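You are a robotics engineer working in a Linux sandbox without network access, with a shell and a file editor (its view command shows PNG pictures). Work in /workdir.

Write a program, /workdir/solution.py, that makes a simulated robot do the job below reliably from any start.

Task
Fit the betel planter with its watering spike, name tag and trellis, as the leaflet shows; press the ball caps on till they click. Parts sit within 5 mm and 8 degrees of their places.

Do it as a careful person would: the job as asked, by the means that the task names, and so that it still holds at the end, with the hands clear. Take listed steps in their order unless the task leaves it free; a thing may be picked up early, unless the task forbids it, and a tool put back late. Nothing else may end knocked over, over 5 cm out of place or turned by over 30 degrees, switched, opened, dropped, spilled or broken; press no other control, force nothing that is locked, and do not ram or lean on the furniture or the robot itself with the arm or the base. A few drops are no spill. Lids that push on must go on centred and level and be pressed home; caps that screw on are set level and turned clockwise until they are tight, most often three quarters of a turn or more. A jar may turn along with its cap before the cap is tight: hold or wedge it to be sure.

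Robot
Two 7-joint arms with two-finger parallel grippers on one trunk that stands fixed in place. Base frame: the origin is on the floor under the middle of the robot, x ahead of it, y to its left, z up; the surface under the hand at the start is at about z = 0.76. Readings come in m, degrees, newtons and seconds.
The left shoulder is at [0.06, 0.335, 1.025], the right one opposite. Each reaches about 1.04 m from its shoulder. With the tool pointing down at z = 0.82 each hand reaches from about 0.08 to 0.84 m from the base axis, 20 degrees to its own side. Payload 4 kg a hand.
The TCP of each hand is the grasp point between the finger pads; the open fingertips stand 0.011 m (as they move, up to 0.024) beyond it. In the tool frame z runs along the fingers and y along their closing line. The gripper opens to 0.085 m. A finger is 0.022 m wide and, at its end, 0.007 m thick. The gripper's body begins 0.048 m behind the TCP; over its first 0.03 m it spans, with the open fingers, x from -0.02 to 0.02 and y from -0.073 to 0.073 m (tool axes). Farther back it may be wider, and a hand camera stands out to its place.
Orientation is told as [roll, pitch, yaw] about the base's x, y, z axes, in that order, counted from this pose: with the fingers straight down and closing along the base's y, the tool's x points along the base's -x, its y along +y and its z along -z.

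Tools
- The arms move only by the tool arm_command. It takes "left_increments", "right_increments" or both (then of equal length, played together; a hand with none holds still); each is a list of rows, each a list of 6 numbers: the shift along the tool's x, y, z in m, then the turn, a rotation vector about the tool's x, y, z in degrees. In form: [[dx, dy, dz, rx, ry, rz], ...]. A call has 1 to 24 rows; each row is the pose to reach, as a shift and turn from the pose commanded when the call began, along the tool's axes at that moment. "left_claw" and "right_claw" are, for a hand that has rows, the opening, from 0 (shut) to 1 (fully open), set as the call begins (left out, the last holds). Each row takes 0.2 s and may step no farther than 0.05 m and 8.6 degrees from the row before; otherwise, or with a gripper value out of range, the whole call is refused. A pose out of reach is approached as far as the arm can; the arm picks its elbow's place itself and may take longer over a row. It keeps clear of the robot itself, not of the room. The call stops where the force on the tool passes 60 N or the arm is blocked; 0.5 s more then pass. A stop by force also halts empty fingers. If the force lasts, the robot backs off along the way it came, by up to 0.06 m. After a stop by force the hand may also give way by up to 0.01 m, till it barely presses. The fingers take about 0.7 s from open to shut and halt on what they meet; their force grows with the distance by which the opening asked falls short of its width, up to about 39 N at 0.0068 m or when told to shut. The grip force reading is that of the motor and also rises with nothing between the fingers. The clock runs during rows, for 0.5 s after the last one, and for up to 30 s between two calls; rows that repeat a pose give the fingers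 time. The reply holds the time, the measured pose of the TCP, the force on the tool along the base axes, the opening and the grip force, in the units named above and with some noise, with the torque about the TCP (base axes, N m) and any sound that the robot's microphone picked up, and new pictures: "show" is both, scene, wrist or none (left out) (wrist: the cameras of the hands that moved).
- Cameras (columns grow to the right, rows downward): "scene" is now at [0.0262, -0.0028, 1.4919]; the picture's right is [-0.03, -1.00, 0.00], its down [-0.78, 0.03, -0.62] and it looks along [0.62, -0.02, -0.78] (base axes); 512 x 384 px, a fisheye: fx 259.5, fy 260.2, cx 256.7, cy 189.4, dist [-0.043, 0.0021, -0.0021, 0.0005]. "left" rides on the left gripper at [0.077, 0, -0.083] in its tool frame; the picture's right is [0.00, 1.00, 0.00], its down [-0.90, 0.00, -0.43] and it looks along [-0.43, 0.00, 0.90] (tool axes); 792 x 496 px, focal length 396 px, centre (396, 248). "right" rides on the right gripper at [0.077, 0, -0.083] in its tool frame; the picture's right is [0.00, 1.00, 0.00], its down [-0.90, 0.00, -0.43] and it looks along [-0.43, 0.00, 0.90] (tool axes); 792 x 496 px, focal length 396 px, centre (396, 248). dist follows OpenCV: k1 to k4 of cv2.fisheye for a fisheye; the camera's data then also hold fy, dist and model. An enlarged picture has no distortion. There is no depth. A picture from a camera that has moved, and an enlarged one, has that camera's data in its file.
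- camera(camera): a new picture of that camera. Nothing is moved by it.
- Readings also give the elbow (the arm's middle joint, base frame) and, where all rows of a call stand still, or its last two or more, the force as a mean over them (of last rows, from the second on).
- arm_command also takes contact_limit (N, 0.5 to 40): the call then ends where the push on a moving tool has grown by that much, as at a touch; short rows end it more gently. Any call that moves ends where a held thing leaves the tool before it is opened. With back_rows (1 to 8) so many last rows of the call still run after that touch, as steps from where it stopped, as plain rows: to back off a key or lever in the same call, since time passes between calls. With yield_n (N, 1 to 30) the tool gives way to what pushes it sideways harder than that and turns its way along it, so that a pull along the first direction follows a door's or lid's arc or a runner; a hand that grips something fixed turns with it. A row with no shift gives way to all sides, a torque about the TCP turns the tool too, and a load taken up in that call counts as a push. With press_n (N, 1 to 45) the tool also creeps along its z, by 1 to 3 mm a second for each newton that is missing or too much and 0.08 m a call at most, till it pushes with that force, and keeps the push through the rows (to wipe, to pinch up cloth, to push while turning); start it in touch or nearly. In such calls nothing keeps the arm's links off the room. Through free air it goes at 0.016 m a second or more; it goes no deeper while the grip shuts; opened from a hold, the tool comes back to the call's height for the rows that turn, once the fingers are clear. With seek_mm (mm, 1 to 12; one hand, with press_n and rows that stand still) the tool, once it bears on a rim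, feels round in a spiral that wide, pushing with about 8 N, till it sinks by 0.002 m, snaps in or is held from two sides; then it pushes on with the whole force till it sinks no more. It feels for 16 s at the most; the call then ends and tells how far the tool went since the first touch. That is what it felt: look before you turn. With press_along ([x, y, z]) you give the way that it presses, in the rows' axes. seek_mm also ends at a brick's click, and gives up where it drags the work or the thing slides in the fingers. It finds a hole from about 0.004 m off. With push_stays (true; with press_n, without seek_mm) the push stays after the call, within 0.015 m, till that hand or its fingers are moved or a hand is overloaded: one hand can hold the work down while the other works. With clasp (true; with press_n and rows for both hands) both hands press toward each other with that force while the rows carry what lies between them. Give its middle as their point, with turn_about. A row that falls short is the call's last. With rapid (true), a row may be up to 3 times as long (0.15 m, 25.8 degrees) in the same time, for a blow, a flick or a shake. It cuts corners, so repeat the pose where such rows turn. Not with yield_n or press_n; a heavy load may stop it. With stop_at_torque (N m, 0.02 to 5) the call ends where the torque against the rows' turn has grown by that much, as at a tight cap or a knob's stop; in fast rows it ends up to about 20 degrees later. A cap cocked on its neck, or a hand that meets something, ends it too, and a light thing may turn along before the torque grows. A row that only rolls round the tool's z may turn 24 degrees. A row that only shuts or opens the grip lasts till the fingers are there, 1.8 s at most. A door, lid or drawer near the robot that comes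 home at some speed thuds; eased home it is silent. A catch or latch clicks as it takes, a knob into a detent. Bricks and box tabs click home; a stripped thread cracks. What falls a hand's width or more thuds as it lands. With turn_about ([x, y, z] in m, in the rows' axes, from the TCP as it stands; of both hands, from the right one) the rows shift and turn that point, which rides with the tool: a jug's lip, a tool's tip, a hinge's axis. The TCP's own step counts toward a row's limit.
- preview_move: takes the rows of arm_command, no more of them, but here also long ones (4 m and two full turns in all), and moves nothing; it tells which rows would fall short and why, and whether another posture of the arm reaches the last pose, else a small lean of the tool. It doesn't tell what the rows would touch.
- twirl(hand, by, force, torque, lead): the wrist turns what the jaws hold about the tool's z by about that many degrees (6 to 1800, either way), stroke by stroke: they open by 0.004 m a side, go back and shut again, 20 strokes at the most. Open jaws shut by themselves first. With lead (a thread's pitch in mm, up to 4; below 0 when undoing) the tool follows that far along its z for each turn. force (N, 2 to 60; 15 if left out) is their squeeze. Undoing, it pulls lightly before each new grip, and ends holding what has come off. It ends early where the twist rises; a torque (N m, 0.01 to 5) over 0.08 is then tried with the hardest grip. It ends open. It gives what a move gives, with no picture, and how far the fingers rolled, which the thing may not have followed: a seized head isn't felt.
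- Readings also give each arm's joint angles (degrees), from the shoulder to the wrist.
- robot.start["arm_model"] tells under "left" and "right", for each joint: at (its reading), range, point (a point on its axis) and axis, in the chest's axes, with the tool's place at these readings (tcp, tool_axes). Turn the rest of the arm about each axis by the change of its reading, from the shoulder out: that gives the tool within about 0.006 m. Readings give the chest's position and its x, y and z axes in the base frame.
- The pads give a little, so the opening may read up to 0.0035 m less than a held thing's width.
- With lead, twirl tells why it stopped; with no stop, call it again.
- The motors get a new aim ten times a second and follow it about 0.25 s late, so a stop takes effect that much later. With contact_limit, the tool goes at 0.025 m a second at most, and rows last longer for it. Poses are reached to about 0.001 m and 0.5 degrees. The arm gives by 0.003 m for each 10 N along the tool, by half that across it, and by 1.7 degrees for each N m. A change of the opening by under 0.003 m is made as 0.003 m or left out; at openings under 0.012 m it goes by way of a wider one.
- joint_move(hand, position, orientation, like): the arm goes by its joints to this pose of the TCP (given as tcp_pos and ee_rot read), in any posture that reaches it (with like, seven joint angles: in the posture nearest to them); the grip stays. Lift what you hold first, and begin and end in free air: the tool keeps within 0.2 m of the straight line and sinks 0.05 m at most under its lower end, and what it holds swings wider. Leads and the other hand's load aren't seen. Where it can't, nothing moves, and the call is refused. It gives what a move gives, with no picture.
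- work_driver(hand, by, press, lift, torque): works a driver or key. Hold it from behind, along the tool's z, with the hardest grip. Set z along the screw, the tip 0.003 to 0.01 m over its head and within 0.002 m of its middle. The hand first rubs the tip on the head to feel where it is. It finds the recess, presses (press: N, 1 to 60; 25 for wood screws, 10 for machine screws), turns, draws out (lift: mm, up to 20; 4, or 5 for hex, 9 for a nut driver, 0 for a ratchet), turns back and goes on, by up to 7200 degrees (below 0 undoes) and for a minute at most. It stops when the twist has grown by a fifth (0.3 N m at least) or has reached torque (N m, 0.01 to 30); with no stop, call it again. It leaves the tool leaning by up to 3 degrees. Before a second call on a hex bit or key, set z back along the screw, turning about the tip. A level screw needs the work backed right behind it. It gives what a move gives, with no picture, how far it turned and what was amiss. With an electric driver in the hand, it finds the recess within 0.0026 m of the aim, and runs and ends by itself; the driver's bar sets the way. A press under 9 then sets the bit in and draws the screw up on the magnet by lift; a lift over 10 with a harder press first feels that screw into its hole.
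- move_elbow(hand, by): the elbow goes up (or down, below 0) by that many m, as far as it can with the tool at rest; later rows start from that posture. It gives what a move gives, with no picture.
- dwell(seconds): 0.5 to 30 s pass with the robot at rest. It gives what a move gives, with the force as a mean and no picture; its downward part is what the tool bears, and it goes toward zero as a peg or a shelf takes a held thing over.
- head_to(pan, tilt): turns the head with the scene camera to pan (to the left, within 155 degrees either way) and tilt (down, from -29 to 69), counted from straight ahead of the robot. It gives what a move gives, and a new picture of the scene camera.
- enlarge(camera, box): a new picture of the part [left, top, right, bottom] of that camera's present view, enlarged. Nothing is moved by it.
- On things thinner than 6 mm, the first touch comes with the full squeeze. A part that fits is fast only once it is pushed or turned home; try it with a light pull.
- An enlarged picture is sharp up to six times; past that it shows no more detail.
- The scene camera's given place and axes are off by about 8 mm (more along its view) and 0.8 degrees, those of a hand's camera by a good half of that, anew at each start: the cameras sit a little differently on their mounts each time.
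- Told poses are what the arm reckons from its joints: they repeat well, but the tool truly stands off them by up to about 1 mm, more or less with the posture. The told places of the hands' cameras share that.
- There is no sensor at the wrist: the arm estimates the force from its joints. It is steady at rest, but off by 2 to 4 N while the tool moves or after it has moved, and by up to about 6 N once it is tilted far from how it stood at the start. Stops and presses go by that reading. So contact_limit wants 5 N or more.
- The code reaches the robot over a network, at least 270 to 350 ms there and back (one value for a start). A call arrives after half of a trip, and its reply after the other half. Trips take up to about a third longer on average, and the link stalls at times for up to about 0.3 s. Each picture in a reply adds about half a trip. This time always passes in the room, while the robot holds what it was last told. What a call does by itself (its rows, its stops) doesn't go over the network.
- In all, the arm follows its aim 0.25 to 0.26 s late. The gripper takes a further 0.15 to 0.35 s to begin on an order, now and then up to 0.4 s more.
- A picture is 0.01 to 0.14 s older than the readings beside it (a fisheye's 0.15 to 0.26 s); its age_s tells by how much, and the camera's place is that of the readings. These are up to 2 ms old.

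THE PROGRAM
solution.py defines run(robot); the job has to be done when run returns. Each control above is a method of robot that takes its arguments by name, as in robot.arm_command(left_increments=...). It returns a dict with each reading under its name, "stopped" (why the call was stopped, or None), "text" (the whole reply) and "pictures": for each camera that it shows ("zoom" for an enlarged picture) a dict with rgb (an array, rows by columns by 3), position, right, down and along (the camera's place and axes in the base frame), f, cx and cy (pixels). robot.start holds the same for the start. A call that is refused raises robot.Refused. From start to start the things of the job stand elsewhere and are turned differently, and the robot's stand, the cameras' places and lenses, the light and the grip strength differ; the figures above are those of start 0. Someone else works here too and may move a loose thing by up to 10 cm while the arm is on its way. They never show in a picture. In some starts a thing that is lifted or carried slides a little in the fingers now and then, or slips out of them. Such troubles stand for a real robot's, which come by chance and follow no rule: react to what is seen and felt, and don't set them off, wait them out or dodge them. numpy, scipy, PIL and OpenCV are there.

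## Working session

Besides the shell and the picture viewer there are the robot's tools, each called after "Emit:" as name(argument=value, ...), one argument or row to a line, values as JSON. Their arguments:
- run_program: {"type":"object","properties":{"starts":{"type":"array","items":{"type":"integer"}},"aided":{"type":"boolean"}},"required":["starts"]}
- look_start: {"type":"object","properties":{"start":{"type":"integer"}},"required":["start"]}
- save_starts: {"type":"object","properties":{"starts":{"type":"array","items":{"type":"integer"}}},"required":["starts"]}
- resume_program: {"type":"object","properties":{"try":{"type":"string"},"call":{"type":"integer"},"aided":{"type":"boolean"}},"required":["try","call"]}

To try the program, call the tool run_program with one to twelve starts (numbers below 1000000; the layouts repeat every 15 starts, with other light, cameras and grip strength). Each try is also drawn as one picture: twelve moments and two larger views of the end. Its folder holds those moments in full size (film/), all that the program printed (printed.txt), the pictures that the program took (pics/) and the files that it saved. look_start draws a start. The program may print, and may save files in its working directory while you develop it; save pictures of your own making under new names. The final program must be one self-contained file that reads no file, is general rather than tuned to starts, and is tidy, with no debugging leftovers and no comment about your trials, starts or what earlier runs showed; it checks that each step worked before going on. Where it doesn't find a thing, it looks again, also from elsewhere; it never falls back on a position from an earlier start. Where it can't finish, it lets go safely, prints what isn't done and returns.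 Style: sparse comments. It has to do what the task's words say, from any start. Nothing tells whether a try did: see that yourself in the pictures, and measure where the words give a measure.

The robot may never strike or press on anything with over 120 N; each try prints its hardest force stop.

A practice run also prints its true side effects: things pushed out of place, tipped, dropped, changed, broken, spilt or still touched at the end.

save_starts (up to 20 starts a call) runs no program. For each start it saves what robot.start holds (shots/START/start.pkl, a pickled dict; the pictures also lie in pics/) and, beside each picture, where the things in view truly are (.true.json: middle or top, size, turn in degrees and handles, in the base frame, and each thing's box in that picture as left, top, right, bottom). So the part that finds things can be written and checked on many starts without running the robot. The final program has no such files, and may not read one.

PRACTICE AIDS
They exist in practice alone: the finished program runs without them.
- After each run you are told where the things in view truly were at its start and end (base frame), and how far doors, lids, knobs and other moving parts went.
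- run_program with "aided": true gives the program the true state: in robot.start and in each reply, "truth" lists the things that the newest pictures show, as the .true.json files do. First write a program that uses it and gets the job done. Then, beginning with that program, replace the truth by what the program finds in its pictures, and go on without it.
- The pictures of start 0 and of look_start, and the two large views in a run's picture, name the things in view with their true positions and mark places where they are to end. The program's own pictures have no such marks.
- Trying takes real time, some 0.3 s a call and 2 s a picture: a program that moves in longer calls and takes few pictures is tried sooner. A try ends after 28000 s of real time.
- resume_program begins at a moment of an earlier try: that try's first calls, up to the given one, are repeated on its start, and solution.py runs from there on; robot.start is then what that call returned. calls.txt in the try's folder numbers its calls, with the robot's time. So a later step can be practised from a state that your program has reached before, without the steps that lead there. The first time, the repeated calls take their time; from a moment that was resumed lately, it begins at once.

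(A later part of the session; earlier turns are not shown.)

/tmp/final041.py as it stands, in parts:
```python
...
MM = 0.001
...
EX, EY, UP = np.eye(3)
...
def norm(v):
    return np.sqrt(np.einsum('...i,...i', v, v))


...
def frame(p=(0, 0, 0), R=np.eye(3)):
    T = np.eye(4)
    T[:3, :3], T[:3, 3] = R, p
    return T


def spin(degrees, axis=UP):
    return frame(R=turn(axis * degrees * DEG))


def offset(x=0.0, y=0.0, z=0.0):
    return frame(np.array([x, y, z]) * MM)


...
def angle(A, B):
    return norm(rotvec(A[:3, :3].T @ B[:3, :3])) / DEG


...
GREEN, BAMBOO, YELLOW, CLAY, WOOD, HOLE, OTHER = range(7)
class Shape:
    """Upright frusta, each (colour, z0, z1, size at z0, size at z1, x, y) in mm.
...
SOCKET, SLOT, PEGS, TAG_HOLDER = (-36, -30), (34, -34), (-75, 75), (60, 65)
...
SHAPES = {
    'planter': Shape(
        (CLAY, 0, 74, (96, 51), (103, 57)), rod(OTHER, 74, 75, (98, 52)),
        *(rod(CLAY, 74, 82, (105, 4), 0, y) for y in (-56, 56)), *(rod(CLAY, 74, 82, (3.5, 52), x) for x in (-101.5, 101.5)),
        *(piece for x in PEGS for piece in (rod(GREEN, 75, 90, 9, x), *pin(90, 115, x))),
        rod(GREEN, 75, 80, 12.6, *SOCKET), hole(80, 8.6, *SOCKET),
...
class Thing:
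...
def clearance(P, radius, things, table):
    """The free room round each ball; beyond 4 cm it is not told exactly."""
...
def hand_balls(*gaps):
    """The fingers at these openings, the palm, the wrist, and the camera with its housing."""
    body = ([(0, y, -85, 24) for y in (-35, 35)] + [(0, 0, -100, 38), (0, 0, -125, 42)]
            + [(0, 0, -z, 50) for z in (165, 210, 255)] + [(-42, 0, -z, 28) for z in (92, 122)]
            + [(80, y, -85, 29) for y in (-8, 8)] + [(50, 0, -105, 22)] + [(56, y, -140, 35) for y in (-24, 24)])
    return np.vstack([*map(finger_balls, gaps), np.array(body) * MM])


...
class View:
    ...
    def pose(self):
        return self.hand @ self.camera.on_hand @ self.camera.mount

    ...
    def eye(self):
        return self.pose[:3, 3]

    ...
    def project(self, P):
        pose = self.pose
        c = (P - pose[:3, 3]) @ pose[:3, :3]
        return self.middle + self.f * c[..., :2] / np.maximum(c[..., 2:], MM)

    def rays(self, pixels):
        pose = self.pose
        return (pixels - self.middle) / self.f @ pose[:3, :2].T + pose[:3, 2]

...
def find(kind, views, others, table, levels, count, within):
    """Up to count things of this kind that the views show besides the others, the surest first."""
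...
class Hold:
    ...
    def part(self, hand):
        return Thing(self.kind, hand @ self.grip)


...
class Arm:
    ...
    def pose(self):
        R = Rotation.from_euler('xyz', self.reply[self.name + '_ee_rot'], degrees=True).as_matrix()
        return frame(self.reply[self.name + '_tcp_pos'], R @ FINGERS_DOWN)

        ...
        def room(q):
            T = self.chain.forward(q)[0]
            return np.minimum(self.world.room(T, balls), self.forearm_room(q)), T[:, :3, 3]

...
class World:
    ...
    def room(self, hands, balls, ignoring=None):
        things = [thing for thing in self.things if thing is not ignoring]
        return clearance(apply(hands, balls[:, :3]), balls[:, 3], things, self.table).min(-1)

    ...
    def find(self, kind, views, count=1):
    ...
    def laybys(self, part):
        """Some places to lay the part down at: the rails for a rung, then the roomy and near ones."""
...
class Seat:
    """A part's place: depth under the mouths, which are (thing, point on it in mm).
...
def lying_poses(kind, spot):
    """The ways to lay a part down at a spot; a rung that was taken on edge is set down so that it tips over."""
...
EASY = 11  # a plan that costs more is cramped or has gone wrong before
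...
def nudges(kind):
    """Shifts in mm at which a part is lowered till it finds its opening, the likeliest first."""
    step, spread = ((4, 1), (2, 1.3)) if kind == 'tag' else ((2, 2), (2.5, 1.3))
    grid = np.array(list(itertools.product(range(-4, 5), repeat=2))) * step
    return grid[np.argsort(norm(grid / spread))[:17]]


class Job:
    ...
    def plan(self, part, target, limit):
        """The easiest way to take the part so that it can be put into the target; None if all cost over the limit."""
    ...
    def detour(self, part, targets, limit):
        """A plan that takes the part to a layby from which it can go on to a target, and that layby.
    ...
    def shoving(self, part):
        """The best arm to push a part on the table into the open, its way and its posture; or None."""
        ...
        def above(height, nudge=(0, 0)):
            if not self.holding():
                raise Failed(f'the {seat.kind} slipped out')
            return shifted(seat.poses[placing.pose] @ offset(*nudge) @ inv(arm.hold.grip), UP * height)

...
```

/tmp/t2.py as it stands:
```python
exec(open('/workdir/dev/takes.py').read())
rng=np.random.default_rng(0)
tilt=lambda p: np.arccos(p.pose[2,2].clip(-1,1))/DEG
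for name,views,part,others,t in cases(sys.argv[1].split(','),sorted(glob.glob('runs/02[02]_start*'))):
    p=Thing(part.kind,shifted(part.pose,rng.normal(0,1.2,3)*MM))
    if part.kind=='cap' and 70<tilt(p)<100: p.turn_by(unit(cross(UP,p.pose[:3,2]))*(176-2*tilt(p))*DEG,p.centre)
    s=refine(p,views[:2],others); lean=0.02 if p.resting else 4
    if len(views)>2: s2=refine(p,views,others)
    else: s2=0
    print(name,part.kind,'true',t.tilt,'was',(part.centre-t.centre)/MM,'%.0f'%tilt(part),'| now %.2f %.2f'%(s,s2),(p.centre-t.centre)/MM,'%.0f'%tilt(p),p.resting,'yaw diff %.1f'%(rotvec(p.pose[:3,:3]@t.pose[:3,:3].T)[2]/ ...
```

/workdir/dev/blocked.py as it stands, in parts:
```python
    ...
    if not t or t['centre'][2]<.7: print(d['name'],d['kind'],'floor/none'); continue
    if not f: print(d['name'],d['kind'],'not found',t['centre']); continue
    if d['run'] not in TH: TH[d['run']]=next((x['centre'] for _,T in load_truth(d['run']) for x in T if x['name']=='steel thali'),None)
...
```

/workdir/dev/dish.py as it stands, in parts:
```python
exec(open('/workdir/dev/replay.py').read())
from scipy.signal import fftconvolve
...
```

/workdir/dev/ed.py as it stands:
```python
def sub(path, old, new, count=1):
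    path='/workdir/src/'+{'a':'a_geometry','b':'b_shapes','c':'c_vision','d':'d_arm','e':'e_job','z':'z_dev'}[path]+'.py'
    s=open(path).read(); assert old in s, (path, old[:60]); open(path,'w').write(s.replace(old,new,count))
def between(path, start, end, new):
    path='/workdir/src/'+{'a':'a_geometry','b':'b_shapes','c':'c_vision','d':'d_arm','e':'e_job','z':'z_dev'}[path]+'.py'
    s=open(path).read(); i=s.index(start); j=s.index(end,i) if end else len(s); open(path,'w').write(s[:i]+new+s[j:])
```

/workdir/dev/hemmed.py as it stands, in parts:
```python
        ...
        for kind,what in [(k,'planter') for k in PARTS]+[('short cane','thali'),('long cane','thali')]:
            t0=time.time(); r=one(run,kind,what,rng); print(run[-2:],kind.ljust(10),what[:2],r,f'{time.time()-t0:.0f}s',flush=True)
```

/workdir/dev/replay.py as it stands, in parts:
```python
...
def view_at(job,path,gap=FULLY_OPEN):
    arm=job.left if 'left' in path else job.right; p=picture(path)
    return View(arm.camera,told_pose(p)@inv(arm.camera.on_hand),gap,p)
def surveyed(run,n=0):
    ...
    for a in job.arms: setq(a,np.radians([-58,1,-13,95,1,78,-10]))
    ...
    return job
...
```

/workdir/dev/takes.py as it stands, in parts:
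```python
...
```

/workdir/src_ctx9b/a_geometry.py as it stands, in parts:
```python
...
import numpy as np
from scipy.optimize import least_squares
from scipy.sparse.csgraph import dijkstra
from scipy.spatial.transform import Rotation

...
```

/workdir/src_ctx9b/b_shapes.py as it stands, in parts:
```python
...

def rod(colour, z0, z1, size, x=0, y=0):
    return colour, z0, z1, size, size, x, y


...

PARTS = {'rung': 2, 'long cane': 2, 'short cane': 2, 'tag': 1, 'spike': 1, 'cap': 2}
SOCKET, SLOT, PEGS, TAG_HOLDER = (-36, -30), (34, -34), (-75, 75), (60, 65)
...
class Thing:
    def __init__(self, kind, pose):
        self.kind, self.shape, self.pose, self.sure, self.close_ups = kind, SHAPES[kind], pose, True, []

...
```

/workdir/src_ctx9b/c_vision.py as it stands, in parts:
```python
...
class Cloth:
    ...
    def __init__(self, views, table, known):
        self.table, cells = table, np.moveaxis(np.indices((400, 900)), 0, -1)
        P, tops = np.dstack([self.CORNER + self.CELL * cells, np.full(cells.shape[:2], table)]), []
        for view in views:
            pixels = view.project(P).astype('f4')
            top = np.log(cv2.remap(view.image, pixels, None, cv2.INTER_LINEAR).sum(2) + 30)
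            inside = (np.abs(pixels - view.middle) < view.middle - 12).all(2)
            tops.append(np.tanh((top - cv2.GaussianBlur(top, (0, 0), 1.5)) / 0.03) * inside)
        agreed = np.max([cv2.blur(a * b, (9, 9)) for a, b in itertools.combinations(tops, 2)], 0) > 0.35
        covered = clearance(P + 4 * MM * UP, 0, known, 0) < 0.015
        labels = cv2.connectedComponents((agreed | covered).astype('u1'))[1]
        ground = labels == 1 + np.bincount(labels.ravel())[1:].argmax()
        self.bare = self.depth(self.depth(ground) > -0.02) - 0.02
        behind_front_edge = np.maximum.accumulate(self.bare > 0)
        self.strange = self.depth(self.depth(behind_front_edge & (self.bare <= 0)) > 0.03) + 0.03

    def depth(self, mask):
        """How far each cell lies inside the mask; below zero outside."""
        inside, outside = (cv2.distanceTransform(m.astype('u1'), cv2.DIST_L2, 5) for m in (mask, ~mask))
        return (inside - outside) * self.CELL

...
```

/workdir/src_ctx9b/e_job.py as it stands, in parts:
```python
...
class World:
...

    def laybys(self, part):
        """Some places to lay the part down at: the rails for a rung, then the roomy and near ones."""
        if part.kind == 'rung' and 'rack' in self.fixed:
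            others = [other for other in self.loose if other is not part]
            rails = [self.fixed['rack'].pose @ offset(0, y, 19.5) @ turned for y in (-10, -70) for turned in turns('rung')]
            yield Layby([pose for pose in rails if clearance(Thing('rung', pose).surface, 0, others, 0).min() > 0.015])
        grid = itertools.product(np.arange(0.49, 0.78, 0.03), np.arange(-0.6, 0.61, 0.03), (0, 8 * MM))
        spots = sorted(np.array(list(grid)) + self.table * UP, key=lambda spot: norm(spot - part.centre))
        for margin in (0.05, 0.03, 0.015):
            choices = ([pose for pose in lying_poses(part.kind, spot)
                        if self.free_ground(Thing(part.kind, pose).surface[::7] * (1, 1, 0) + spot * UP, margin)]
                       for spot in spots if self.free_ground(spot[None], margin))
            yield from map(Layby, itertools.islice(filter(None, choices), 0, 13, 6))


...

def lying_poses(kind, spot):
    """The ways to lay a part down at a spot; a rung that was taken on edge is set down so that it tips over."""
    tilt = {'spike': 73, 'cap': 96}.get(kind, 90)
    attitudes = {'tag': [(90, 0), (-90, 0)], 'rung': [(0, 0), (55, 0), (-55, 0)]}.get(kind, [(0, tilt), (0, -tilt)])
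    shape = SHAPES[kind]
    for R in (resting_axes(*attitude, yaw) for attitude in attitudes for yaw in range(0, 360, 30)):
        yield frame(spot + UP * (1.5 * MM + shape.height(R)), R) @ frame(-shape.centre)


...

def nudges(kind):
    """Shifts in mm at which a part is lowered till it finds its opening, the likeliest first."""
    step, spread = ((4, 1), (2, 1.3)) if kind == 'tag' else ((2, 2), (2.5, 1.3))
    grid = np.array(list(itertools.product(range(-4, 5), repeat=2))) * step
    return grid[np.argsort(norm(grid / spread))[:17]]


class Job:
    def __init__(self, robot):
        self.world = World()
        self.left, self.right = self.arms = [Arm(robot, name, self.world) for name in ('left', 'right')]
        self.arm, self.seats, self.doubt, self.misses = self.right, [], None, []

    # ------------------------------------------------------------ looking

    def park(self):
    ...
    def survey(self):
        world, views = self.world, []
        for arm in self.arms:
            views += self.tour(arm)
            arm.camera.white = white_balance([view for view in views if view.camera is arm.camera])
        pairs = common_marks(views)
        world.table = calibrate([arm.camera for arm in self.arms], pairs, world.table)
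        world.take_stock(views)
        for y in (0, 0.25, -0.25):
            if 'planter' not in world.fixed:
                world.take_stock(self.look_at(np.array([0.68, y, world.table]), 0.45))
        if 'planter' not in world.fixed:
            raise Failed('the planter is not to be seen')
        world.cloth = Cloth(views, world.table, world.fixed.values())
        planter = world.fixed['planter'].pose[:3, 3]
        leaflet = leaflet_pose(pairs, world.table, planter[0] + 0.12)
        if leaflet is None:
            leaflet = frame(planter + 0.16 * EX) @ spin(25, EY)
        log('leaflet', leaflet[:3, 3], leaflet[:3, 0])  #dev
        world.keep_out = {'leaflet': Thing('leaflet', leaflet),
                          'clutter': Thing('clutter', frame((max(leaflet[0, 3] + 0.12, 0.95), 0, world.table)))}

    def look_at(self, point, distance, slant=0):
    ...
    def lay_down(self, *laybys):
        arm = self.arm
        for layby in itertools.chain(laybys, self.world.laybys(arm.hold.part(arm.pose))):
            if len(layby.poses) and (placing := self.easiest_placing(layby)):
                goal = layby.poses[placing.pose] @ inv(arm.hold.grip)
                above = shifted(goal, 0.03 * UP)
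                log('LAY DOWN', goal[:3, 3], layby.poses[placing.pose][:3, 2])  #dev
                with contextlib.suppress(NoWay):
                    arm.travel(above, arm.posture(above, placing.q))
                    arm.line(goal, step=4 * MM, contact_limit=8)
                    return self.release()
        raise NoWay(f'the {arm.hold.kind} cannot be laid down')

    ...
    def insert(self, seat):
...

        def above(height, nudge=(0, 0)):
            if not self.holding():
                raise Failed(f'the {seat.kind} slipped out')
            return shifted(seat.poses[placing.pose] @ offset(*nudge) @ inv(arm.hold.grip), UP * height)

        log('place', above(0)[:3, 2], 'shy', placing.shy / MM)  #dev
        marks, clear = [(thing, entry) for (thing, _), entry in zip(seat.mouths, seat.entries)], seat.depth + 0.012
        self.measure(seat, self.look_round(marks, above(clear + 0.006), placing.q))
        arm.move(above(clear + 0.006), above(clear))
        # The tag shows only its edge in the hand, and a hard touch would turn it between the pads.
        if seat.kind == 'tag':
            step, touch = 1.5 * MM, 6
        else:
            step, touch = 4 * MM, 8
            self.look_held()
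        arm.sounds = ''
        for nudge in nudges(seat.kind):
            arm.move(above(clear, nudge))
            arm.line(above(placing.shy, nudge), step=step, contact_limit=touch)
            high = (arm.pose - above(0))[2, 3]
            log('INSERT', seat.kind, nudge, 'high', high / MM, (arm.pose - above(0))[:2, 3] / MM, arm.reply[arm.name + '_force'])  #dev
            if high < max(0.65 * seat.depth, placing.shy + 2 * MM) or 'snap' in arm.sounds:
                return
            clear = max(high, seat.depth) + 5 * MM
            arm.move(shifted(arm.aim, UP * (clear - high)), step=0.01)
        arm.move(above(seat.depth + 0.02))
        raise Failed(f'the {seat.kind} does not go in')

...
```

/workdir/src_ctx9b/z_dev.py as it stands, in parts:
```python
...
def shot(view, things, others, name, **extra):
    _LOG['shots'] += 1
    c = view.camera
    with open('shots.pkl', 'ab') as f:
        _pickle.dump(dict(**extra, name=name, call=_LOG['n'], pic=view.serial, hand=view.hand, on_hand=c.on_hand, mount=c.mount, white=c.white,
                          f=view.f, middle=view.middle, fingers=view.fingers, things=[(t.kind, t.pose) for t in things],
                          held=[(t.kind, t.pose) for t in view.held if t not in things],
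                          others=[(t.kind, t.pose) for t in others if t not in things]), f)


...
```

```bash
cd /workdir && cp -r src src_ctx9c && python - <<'E'
exec(open('dev/ed.py').read())
sub('a',"from scipy.optimize import least_squares\n","from scipy.optimize import least_squares\nfrom scipy.signal import fftconvolve\n")
sub('b','''def rod(colour, z0''','''class Rim:
    """The wall of a round dish."""

    HEIGHT, centre = 21 * MM, np.zeros(3)

    def __init__(self, radius):
        self.radius = radius

    def distance(self, P):
        d = np.c_[np.abs(norm(P[:, :2]) - self.radius + 7 * MM) - 9 * MM, P[:, 2] - self.HEIGHT - 3 * MM]
        return norm(np.maximum(d, 0)) + np.minimum(d.max(1), 0)


def rod(colour, z0''')
sub('b','''    def __init__(self, kind, pose):
        self.kind, self.shape, self.pose, self.sure, self.close_ups = kind, SHAPES[kind], pose, True, []''',
'''    def __init__(self, kind, pose, shape=None):
        self.kind, self.shape, self.pose, self.sure, self.close_ups = kind, shape or SHAPES[kind], pose, True, []''')
between('c','''        self.table, cells = table''','''        labels =''','''        self.table = table
        self.points = np.dstack([self.CORNER + self.CELL * np.indices((400, 900)).transpose(1, 2, 0), np.full((400, 900), table)])
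        tops = [np.tanh((top - cv2.GaussianBlur(top, (0, 0), 1.5)) / 0.03) * seen for top, seen in self.from_above(views, 0)]
        agreed = np.max([cv2.blur(a * b, (9, 9)) for a, b in itertools.combinations(tops, 2)], 0) > 0.35
        covered = clearance(self.points + 4 * MM * UP, 0, known, 0) < 0.015
''')
sub('c','''        self.table = table
        self.points = np.dstack([self.CORNER + self.CELL * np.indices((400, 900)).transpose(1, 2, 0), np.full((400, 900), table)])
''','''        self.table, cells = table, np.moveaxis(np.indices((400, 900)), 0, -1)
        self.points = np.dstack([self.CORNER + self.CELL * cells, np.full(cells.shape[:2], table)])
''')
sub('c','''    def depth(self, mask):''','''    def from_above(self, views, height):
        """Each view's brightness at that height over the cells, and which of them it covers."""
        for view in views:
            pixels = view.project(self.points + height * UP).astype('f4')
            yield (np.log(cv2.remap(view.image, pixels, None, cv2.INTER_LINEAR).sum(2) + 30),
                   (np.abs(pixels - view.middle) < view.middle - 12).all(2))

    def dishes(self, views):
        """The circles round strange things along which edges run in all views."""
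        edges, count = 0, 0.5
        for top, seen in self.from_above(views, Rim.HEIGHT):
            slope = np.square(np.gradient(top, axis=0) + 1j * np.gradient(top, axis=1))
            edges, count = edges + seen * slope / (np.abs(slope) + 1e-3), count + seen
        around, radii = np.add.outer(np.arange(-80, 81), np.arange(-80, 81) * 1j), np.arange(30, 80)
        rings = (np.maximum(1 - np.abs(np.abs(around) - r), 0) * np.exp(-2j * np.angle(around)) for r in radii)
        length = np.array([fftconvolve(edges / count, ring, 'same').real for ring in rings]) * self.CELL * (self.strange > 0.02)
        while length.max() > 0.22:
            r, i, j = np.unravel_index(length.argmax(), length.shape)
            length[:, norm(self.points - self.points[i, j]) < radii[r] * self.CELL] = 0
            yield Thing('dish', frame(self.points[i, j]), Rim(radii[r] * self.CELL))

    def depth(self, mask):''')
sub('e','''                          'clutter': Thing('clutter', frame((max(leaflet[0, 3] + 0.12, 0.95), 0, world.table)))}
''','''                          'clutter': Thing('clutter', frame((max(leaflet[0, 3] + 0.12, 0.95), 0, world.table))),
                          **dict(enumerate(world.cloth.dishes(views)))}
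        log('dishes', *[f'{t.centre} {t.shape.radius}' for t in world.things if t.kind == 'dish'])  #dev
''')
between('e','def nudges(kind)','class Job','''def nudges(kind):
    """Shifts with which a part is lowered till it finds its opening, the likeliest first."""
    grid = np.array(list(itertools.product(range(-4, 5), repeat=2)))
    if kind != 'tag':
        return [offset(2 * x, 2 * y) for x, y in grid[np.argsort(norm(grid * (1, 1.9)))[:17]]]
    # The tag shows only its edge in the hand, so it may have tipped between the pads unseen.
    return [offset(0, y, 70) @ spin(3.5 * x, EY) @ offset(z=-70) for x, y in grid[np.argsort(norm(grid * (1.15, 1)))[:33]]]


''')
sub('e','nudge=(0, 0)):','nudge=np.eye(4)):')
sub('e','@ offset(*nudge) @ inv','@ nudge @ inv')
sub('e',"        # The tag shows only its edge in the hand, and a hard touch would turn it between the pads.\n","        # A hard touch would turn the tag between the pads.\n")
sub('e','high = (arm.pose - above(0))[2, 3]','high = (arm.pose - above(0, nudge))[2, 3]')
sub('e',"log('INSERT', seat.kind, nudge, 'high'","log('INSERT', seat.kind, (nudge[:2, 3] / MM).round(), 'high'")
sub('e','clear = max(high, seat.depth) + 5 * MM','clear = max(high + 5 * MM, seat.depth + 9 * MM)')
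sub('e','''    def laybys(self, part):''','''    def laybys(self, part, by_faces=False):''')
sub('e','lying_poses(part.kind, spot)','lying_poses(part.kind, spot, by_faces)')
between('e','def lying_poses','    shape = SHAPES[kind]\n    for R in (resting','''def lying_poses(kind, spot, by_faces):
    """The ways to lay a part down at a spot; a flat part that is held by its faces is set down so that it tips over."""
    tilt, roll = {'spike': 73, 'cap': 96}.get(kind, 90), 30 if by_faces else 90
    attitudes = {'tag': [(roll, 0), (-roll, 0)], 'rung': [(0, 0), (55, 0), (-55, 0)]}.get(kind, [(0, tilt), (0, -tilt)])
''')
sub('e','self.world.laybys(arm.hold.part(arm.pose))','self.world.laybys(arm.hold.part(arm.pose), arm.hold.width < 6 * MM)')
E
cat > /tmp/t.py <<'E'
exec(open('/workdir/dev/replay.py').read())
t0=time.time()
job=surveyed('/workdir/runs/041_start1030'); w=job.world; print(time.time()-t0,[(t.centre,t.shape.radius) for t in w.things if t.kind=='dish'])
w.loose=[p for p in w.loose if p.kind=='cap']
R='/workdir/runs/041_start1030/pics/'
planter=w.fixed['planter']
far_first = sorted(PEGS, key=lambda x: -x * planter.pose[0, 0])
lower = [Seat('long cane', 25, (planter, (x, 0, 115))) for x in far_first]
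upper = [Seat('short cane', 25, (s.part,(0,0,143))) for s in lower]
for s in lower+upper[:1]: w.mounted.append(s.part)
for names in (('321','324','327'),('345','348','351'),('407','411','414'),('529','532','535')):
    views=[view_at(job,R+n+'_left.png',0.05) for n in names]
    f=w.find('short cane',views,1)
    if not f: print(names,'not found'); continue
    p=f[0]; w.loose.append(p); print(names,p.centre,p.support,p.pose[:3,2])
    for limit in (EASY,EASY+6,np.inf):
        t0=time.time(); a=job.plan(p,upper[1],limit); ca=job.cost if a else None; b=job.detour(p,[upper[1]],limit); print('  ',limit,ca,b and (job.cost,b[0].hand[:3,3]/MM),f'{time.time()-t0:.0f}s')
    t0=time.time(); b=job.shoving(p); print('   shove',b and (job.cost,b[1][3][:3,3],b[1][3][:3,2],(b[1][6]-b[1][4])[:3,3],w.room(b[1],hand_balls(0),p)/MM),f'{time.time()-t0:.0f}s')
    w.loose.remove(p)
E
python /tmp/t.py
```

```text
22.93656063079834 [(array([0.87, 0.41, 0.76]), np.float64(0.14)), (array([ 0.81, -0.58,  0.76]), np.float64(0.084))]
('321', '324', '327') [0.73 0.38 0.77] 0.6330826327634326 [ 0.43 -0.9   0.  ]
   11 None None 36s
   17 None None 49s
   inf None None 40s
   shove (np.float64(-11.088993712291636), array([0.71, 0.43, 0.79]), array([ 0.31,  0.21, -0.93]), array([-0.01, -0.07,  0.  ]), array([69.67, 36.52, 15.18,  1.5 ,  1.5 ,  1.5 ,  1.5 , 49.58])) 4s
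('345', '348', '351') not found
('407', '411', '414') [0.73 0.38 0.77] 0.4415321876205479 [ 0.43 -0.9   0.  ]
   11 None None 31s
   17 None None 42s
   inf None None 43s
   shove (np.float64(-11.329770596150333), array([0.71, 0.43, 0.79]), array([ 0.07,  0.37, -0.93]), array([-0.01, -0.07,  0.  ]), array([53.46, 26.57,  8.11,  1.5 ,  1.5 ,  1.5 ,  1.5 , 50.88])) 4s
('529', '532', '535') [0.73 0.38 0.77] 0.4266911078971459 [ 0.43 -0.9   0.  ]
   11 None None 32s
   17 None None 41s
   inf None None 40s
   shove (np.float64(-11.251638003357641), array([0.71, 0.43, 0.79]), array([ 0.14,  0.1 , -0.98]), array([-0.01, -0.07,  0.  ]), array([76.62, 35.41, 15.68,  1.5 ,  1.5 ,  1.5 ,  1.5 , 54.  ])) 4s
```

```bash
cd /workdir && python - <<'E'
exec(open('dev/ed.py').read())
between('b','class Rim:','def rod(colour','''class Rim:
    """The wall of a round dish; it stands in for a Shape."""

    HEIGHT, WIDTH, centre, colour = 21 * MM, 14 * MM, np.zeros(3), [OTHER]

    def __init__(self, radius):
        self.radius = radius

    def beside(self, P):
        return np.abs(norm(P[:, :2]) - self.radius + self.WIDTH / 2) - self.WIDTH / 2

    def distance(self, P):
        d = np.c_[self.beside(P), P[:, 2] - self.HEIGHT] - 2.5 * MM
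        return norm(np.maximum(d, 0)) + np.minimum(d.max(1), 0)

    def cast(self, eye, rays, shrink):
        t = (self.HEIGHT - eye[2]) / np.minimum(rays[:, 2], -1e-3)
        return np.where(self.beside(eye + rays * t[:, None]) < -shrink, t, np.inf), np.full(len(rays), OTHER)


''')
sub('e','''world.table))),
                          **dict(enumerate(world.cloth.dishes(views)))}
''','''world.table)))}
''')
sub('e','''        planter = world.fixed['planter'].pose[:3, 3]
        leaflet''','''        world.fixed.update(enumerate(world.cloth.dishes(views)))
        planter = world.fixed['planter'].pose[:3, 3]
        leaflet''')
sub('z',"for t in others if t not in things]","for t in others if t not in things and t.kind != 'dish']")
s=open('/tmp/t.py').read()
i=s.index("    for limit in"); j=s.index("    t0=time.time(); b=job.shoving")
open('/tmp/t2.py','w').write((s[:i]+s[j:]).replace("('529','532','535'))","('529','532','535'),('468','471','474'),('355','357','360','364','367'))").replace("p.centre,","p.centre/MM,"))
E
python /tmp/t2.py
```

```text
19.246099948883057 [(array([0.87, 0.41, 0.76]), np.float64(0.14)), (array([ 0.81, -0.58,  0.76]), np.float64(0.084))]
('321', '324', '327') [732.88 377.49 769.13] 0.7929091115250578 [ 0.43 -0.9   0.  ]
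   shove (np.float64(-11.026873719600903), array([0.71, 0.43, 0.79]), array([ 0.31,  0.21, -0.93]), array([-0.01, -0.07,  0.  ]), array([69.67, 36.53, 14.7 ,  1.5 ,  1.5 ,  1.5 ,  1.5 , 49.59])) 4s
('345', '348', '351') not found
('407', '411', '414') [728.58 375.1  769.82] 0.537717880456745 [ 0.43 -0.9   0.  ]
   shove (np.float64(-11.344054421948545), array([0.71, 0.43, 0.79]), array([ 0.07,  0.37, -0.93]), array([-0.01, -0.07,  0.  ]), array([53.83, 26.83,  7.61,  1.5 ,  1.5 ,  1.5 ,  1.5 , 50.87])) 4s
('529', '532', '535') [728.48 375.52 769.14] 0.5054775872162637 [ 0.43 -0.9   0.  ]
   shove (np.float64(-11.246742598490094), array([0.71, 0.44, 0.79]), array([ 0.03,  0.17, -0.98]), array([-0.01, -0.07,  0.  ]), array([57.88, 29.23,  7.67,  1.5 ,  1.5 ,  1.5 ,  1.5 , 54.81])) 4s
('468', '471', '474') [728.76 375.07 771.65] 0.5126475226831063 [ 0.43 -0.9   0.  ]
   shove (np.float64(-11.367646726861931), array([0.71, 0.44, 0.79]), array([ 0.03,  0.17, -0.98]), array([-0.01, -0.07,  0.  ]), array([58.91, 31.02, 11.93,  1.5 ,  1.5 ,  1.5 ,  1.5 , 55.97])) 4s
('355', '357', '360', '364', '367') [730.47 376.23 769.07] 0.5132591520279036 [ 0.42 -0.91  0.  ]
   shove (np.float64(-11.291937705691437), array([0.71, 0.43, 0.79]), array([ 0.14,  0.1 , -0.98]), array([-0.01, -0.07,  0.  ]), array([77.34, 34.34, 13.29,  1.5 ,  1.5 ,  1.5 ,  1.5 , 54.5 ])) 4s
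```

```bash
cd /workdir && ls && ls src dev && wc -l src/*.py && cat dev/z_resume.py && cat dev/z_resume0.py && cat dev/build.py
```

```text
dev
pics
runs
shots
solution.py
src
src_ctx5
src_ctx7a
src_ctx7b
src_ctx8a
src_ctx9a
src_ctx9b
src_ctx9c
start0
dev:
ba.py
bare.py
base.py
blocked.py
build.py
case1016.py
cloth.py
clothcost.py
colours.pkl
colours.py
dish.py
dropplan.py
drops.py
dropset.py
dropstat.py
e1.py
e10.py
e11.py
e12.py
e13.py
e14.py
e2.py
e3.py
e4.py
e5.py
e6.py
e7.py
e8.py
e9.py
ed.py
elbows.py
endtag.py
final_a.py
held.py
hemmed.py
hops.py
inhand.py
kin.py
lastlook.py
load.py
mont.py
mounts.pkl
moves.py
multi.py
o2.py
o3.py
o4.py
o5.py
offline.py
rect.py
replay.py
shapefit.py
shots.py
slips.py
sum.sh
t1.py
t2.py
t3.py
t4.py
tagcheck.py
tags.py
takes.py
thali.py
tr.py
z_collect.py
z_drop.py
z_miss.py
z_resume.py
z_resume0.py

src:
a_geometry.py
b_shapes.py
c_vision.py
d_arm.py
e_job.py
z_dev.py
   97 src/a_geometry.py
  255 src/b_shapes.py
  361 src/c_vision.py
  267 src/d_arm.py
  831 src/e_job.py
   57 src/z_dev.py
 1868 total


# practice only: go on from a moment at which the first seats are already filled
_FILLED, _mount = 3, Job.mount


def _mount_rest(self, seat):
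    w = self.world
    w.fixed.setdefault('stand', Thing('stand', frame((0.622, 0.485, w.table)) @ spin(-97)))
    if self.seats.index(seat) >= _FILLED:
        return _mount(self, seat)
    seat.part.pose = seat.pose
    w.loose = [p for p in w.loose if p.kind != seat.kind or norm(p.centre - seat.part.centre) > 0.09]
    w.mounted.append(seat.part)


Job.mount = _mount_rest
_run = run


def run(robot):
    for name in ('left', 'right'):
        robot.start['pictures'][name] = robot.camera(camera=name)['pictures'][name]
    _run(robot)


# practice only: a resumed start holds one picture
_run = run


def run(robot):
    for name in ('left', 'right'):
        robot.start['pictures'][name] = robot.camera(camera=name)['pictures'][name]
    _run(robot)
import glob,sys,re
final=len(sys.argv)>1
src=''.join(open(f).read() for f in sorted(glob.glob('/workdir/src/[a-y]_*.py' if final else '/workdir/src/*.py')))
if final: src=''.join(l for l in src.splitlines(True) if not l.rstrip().endswith('#dev'))
compile(src,'solution.py','exec')
open('/workdir/solution.py','w').write(src); print(len(src.splitlines()),'lines')
```

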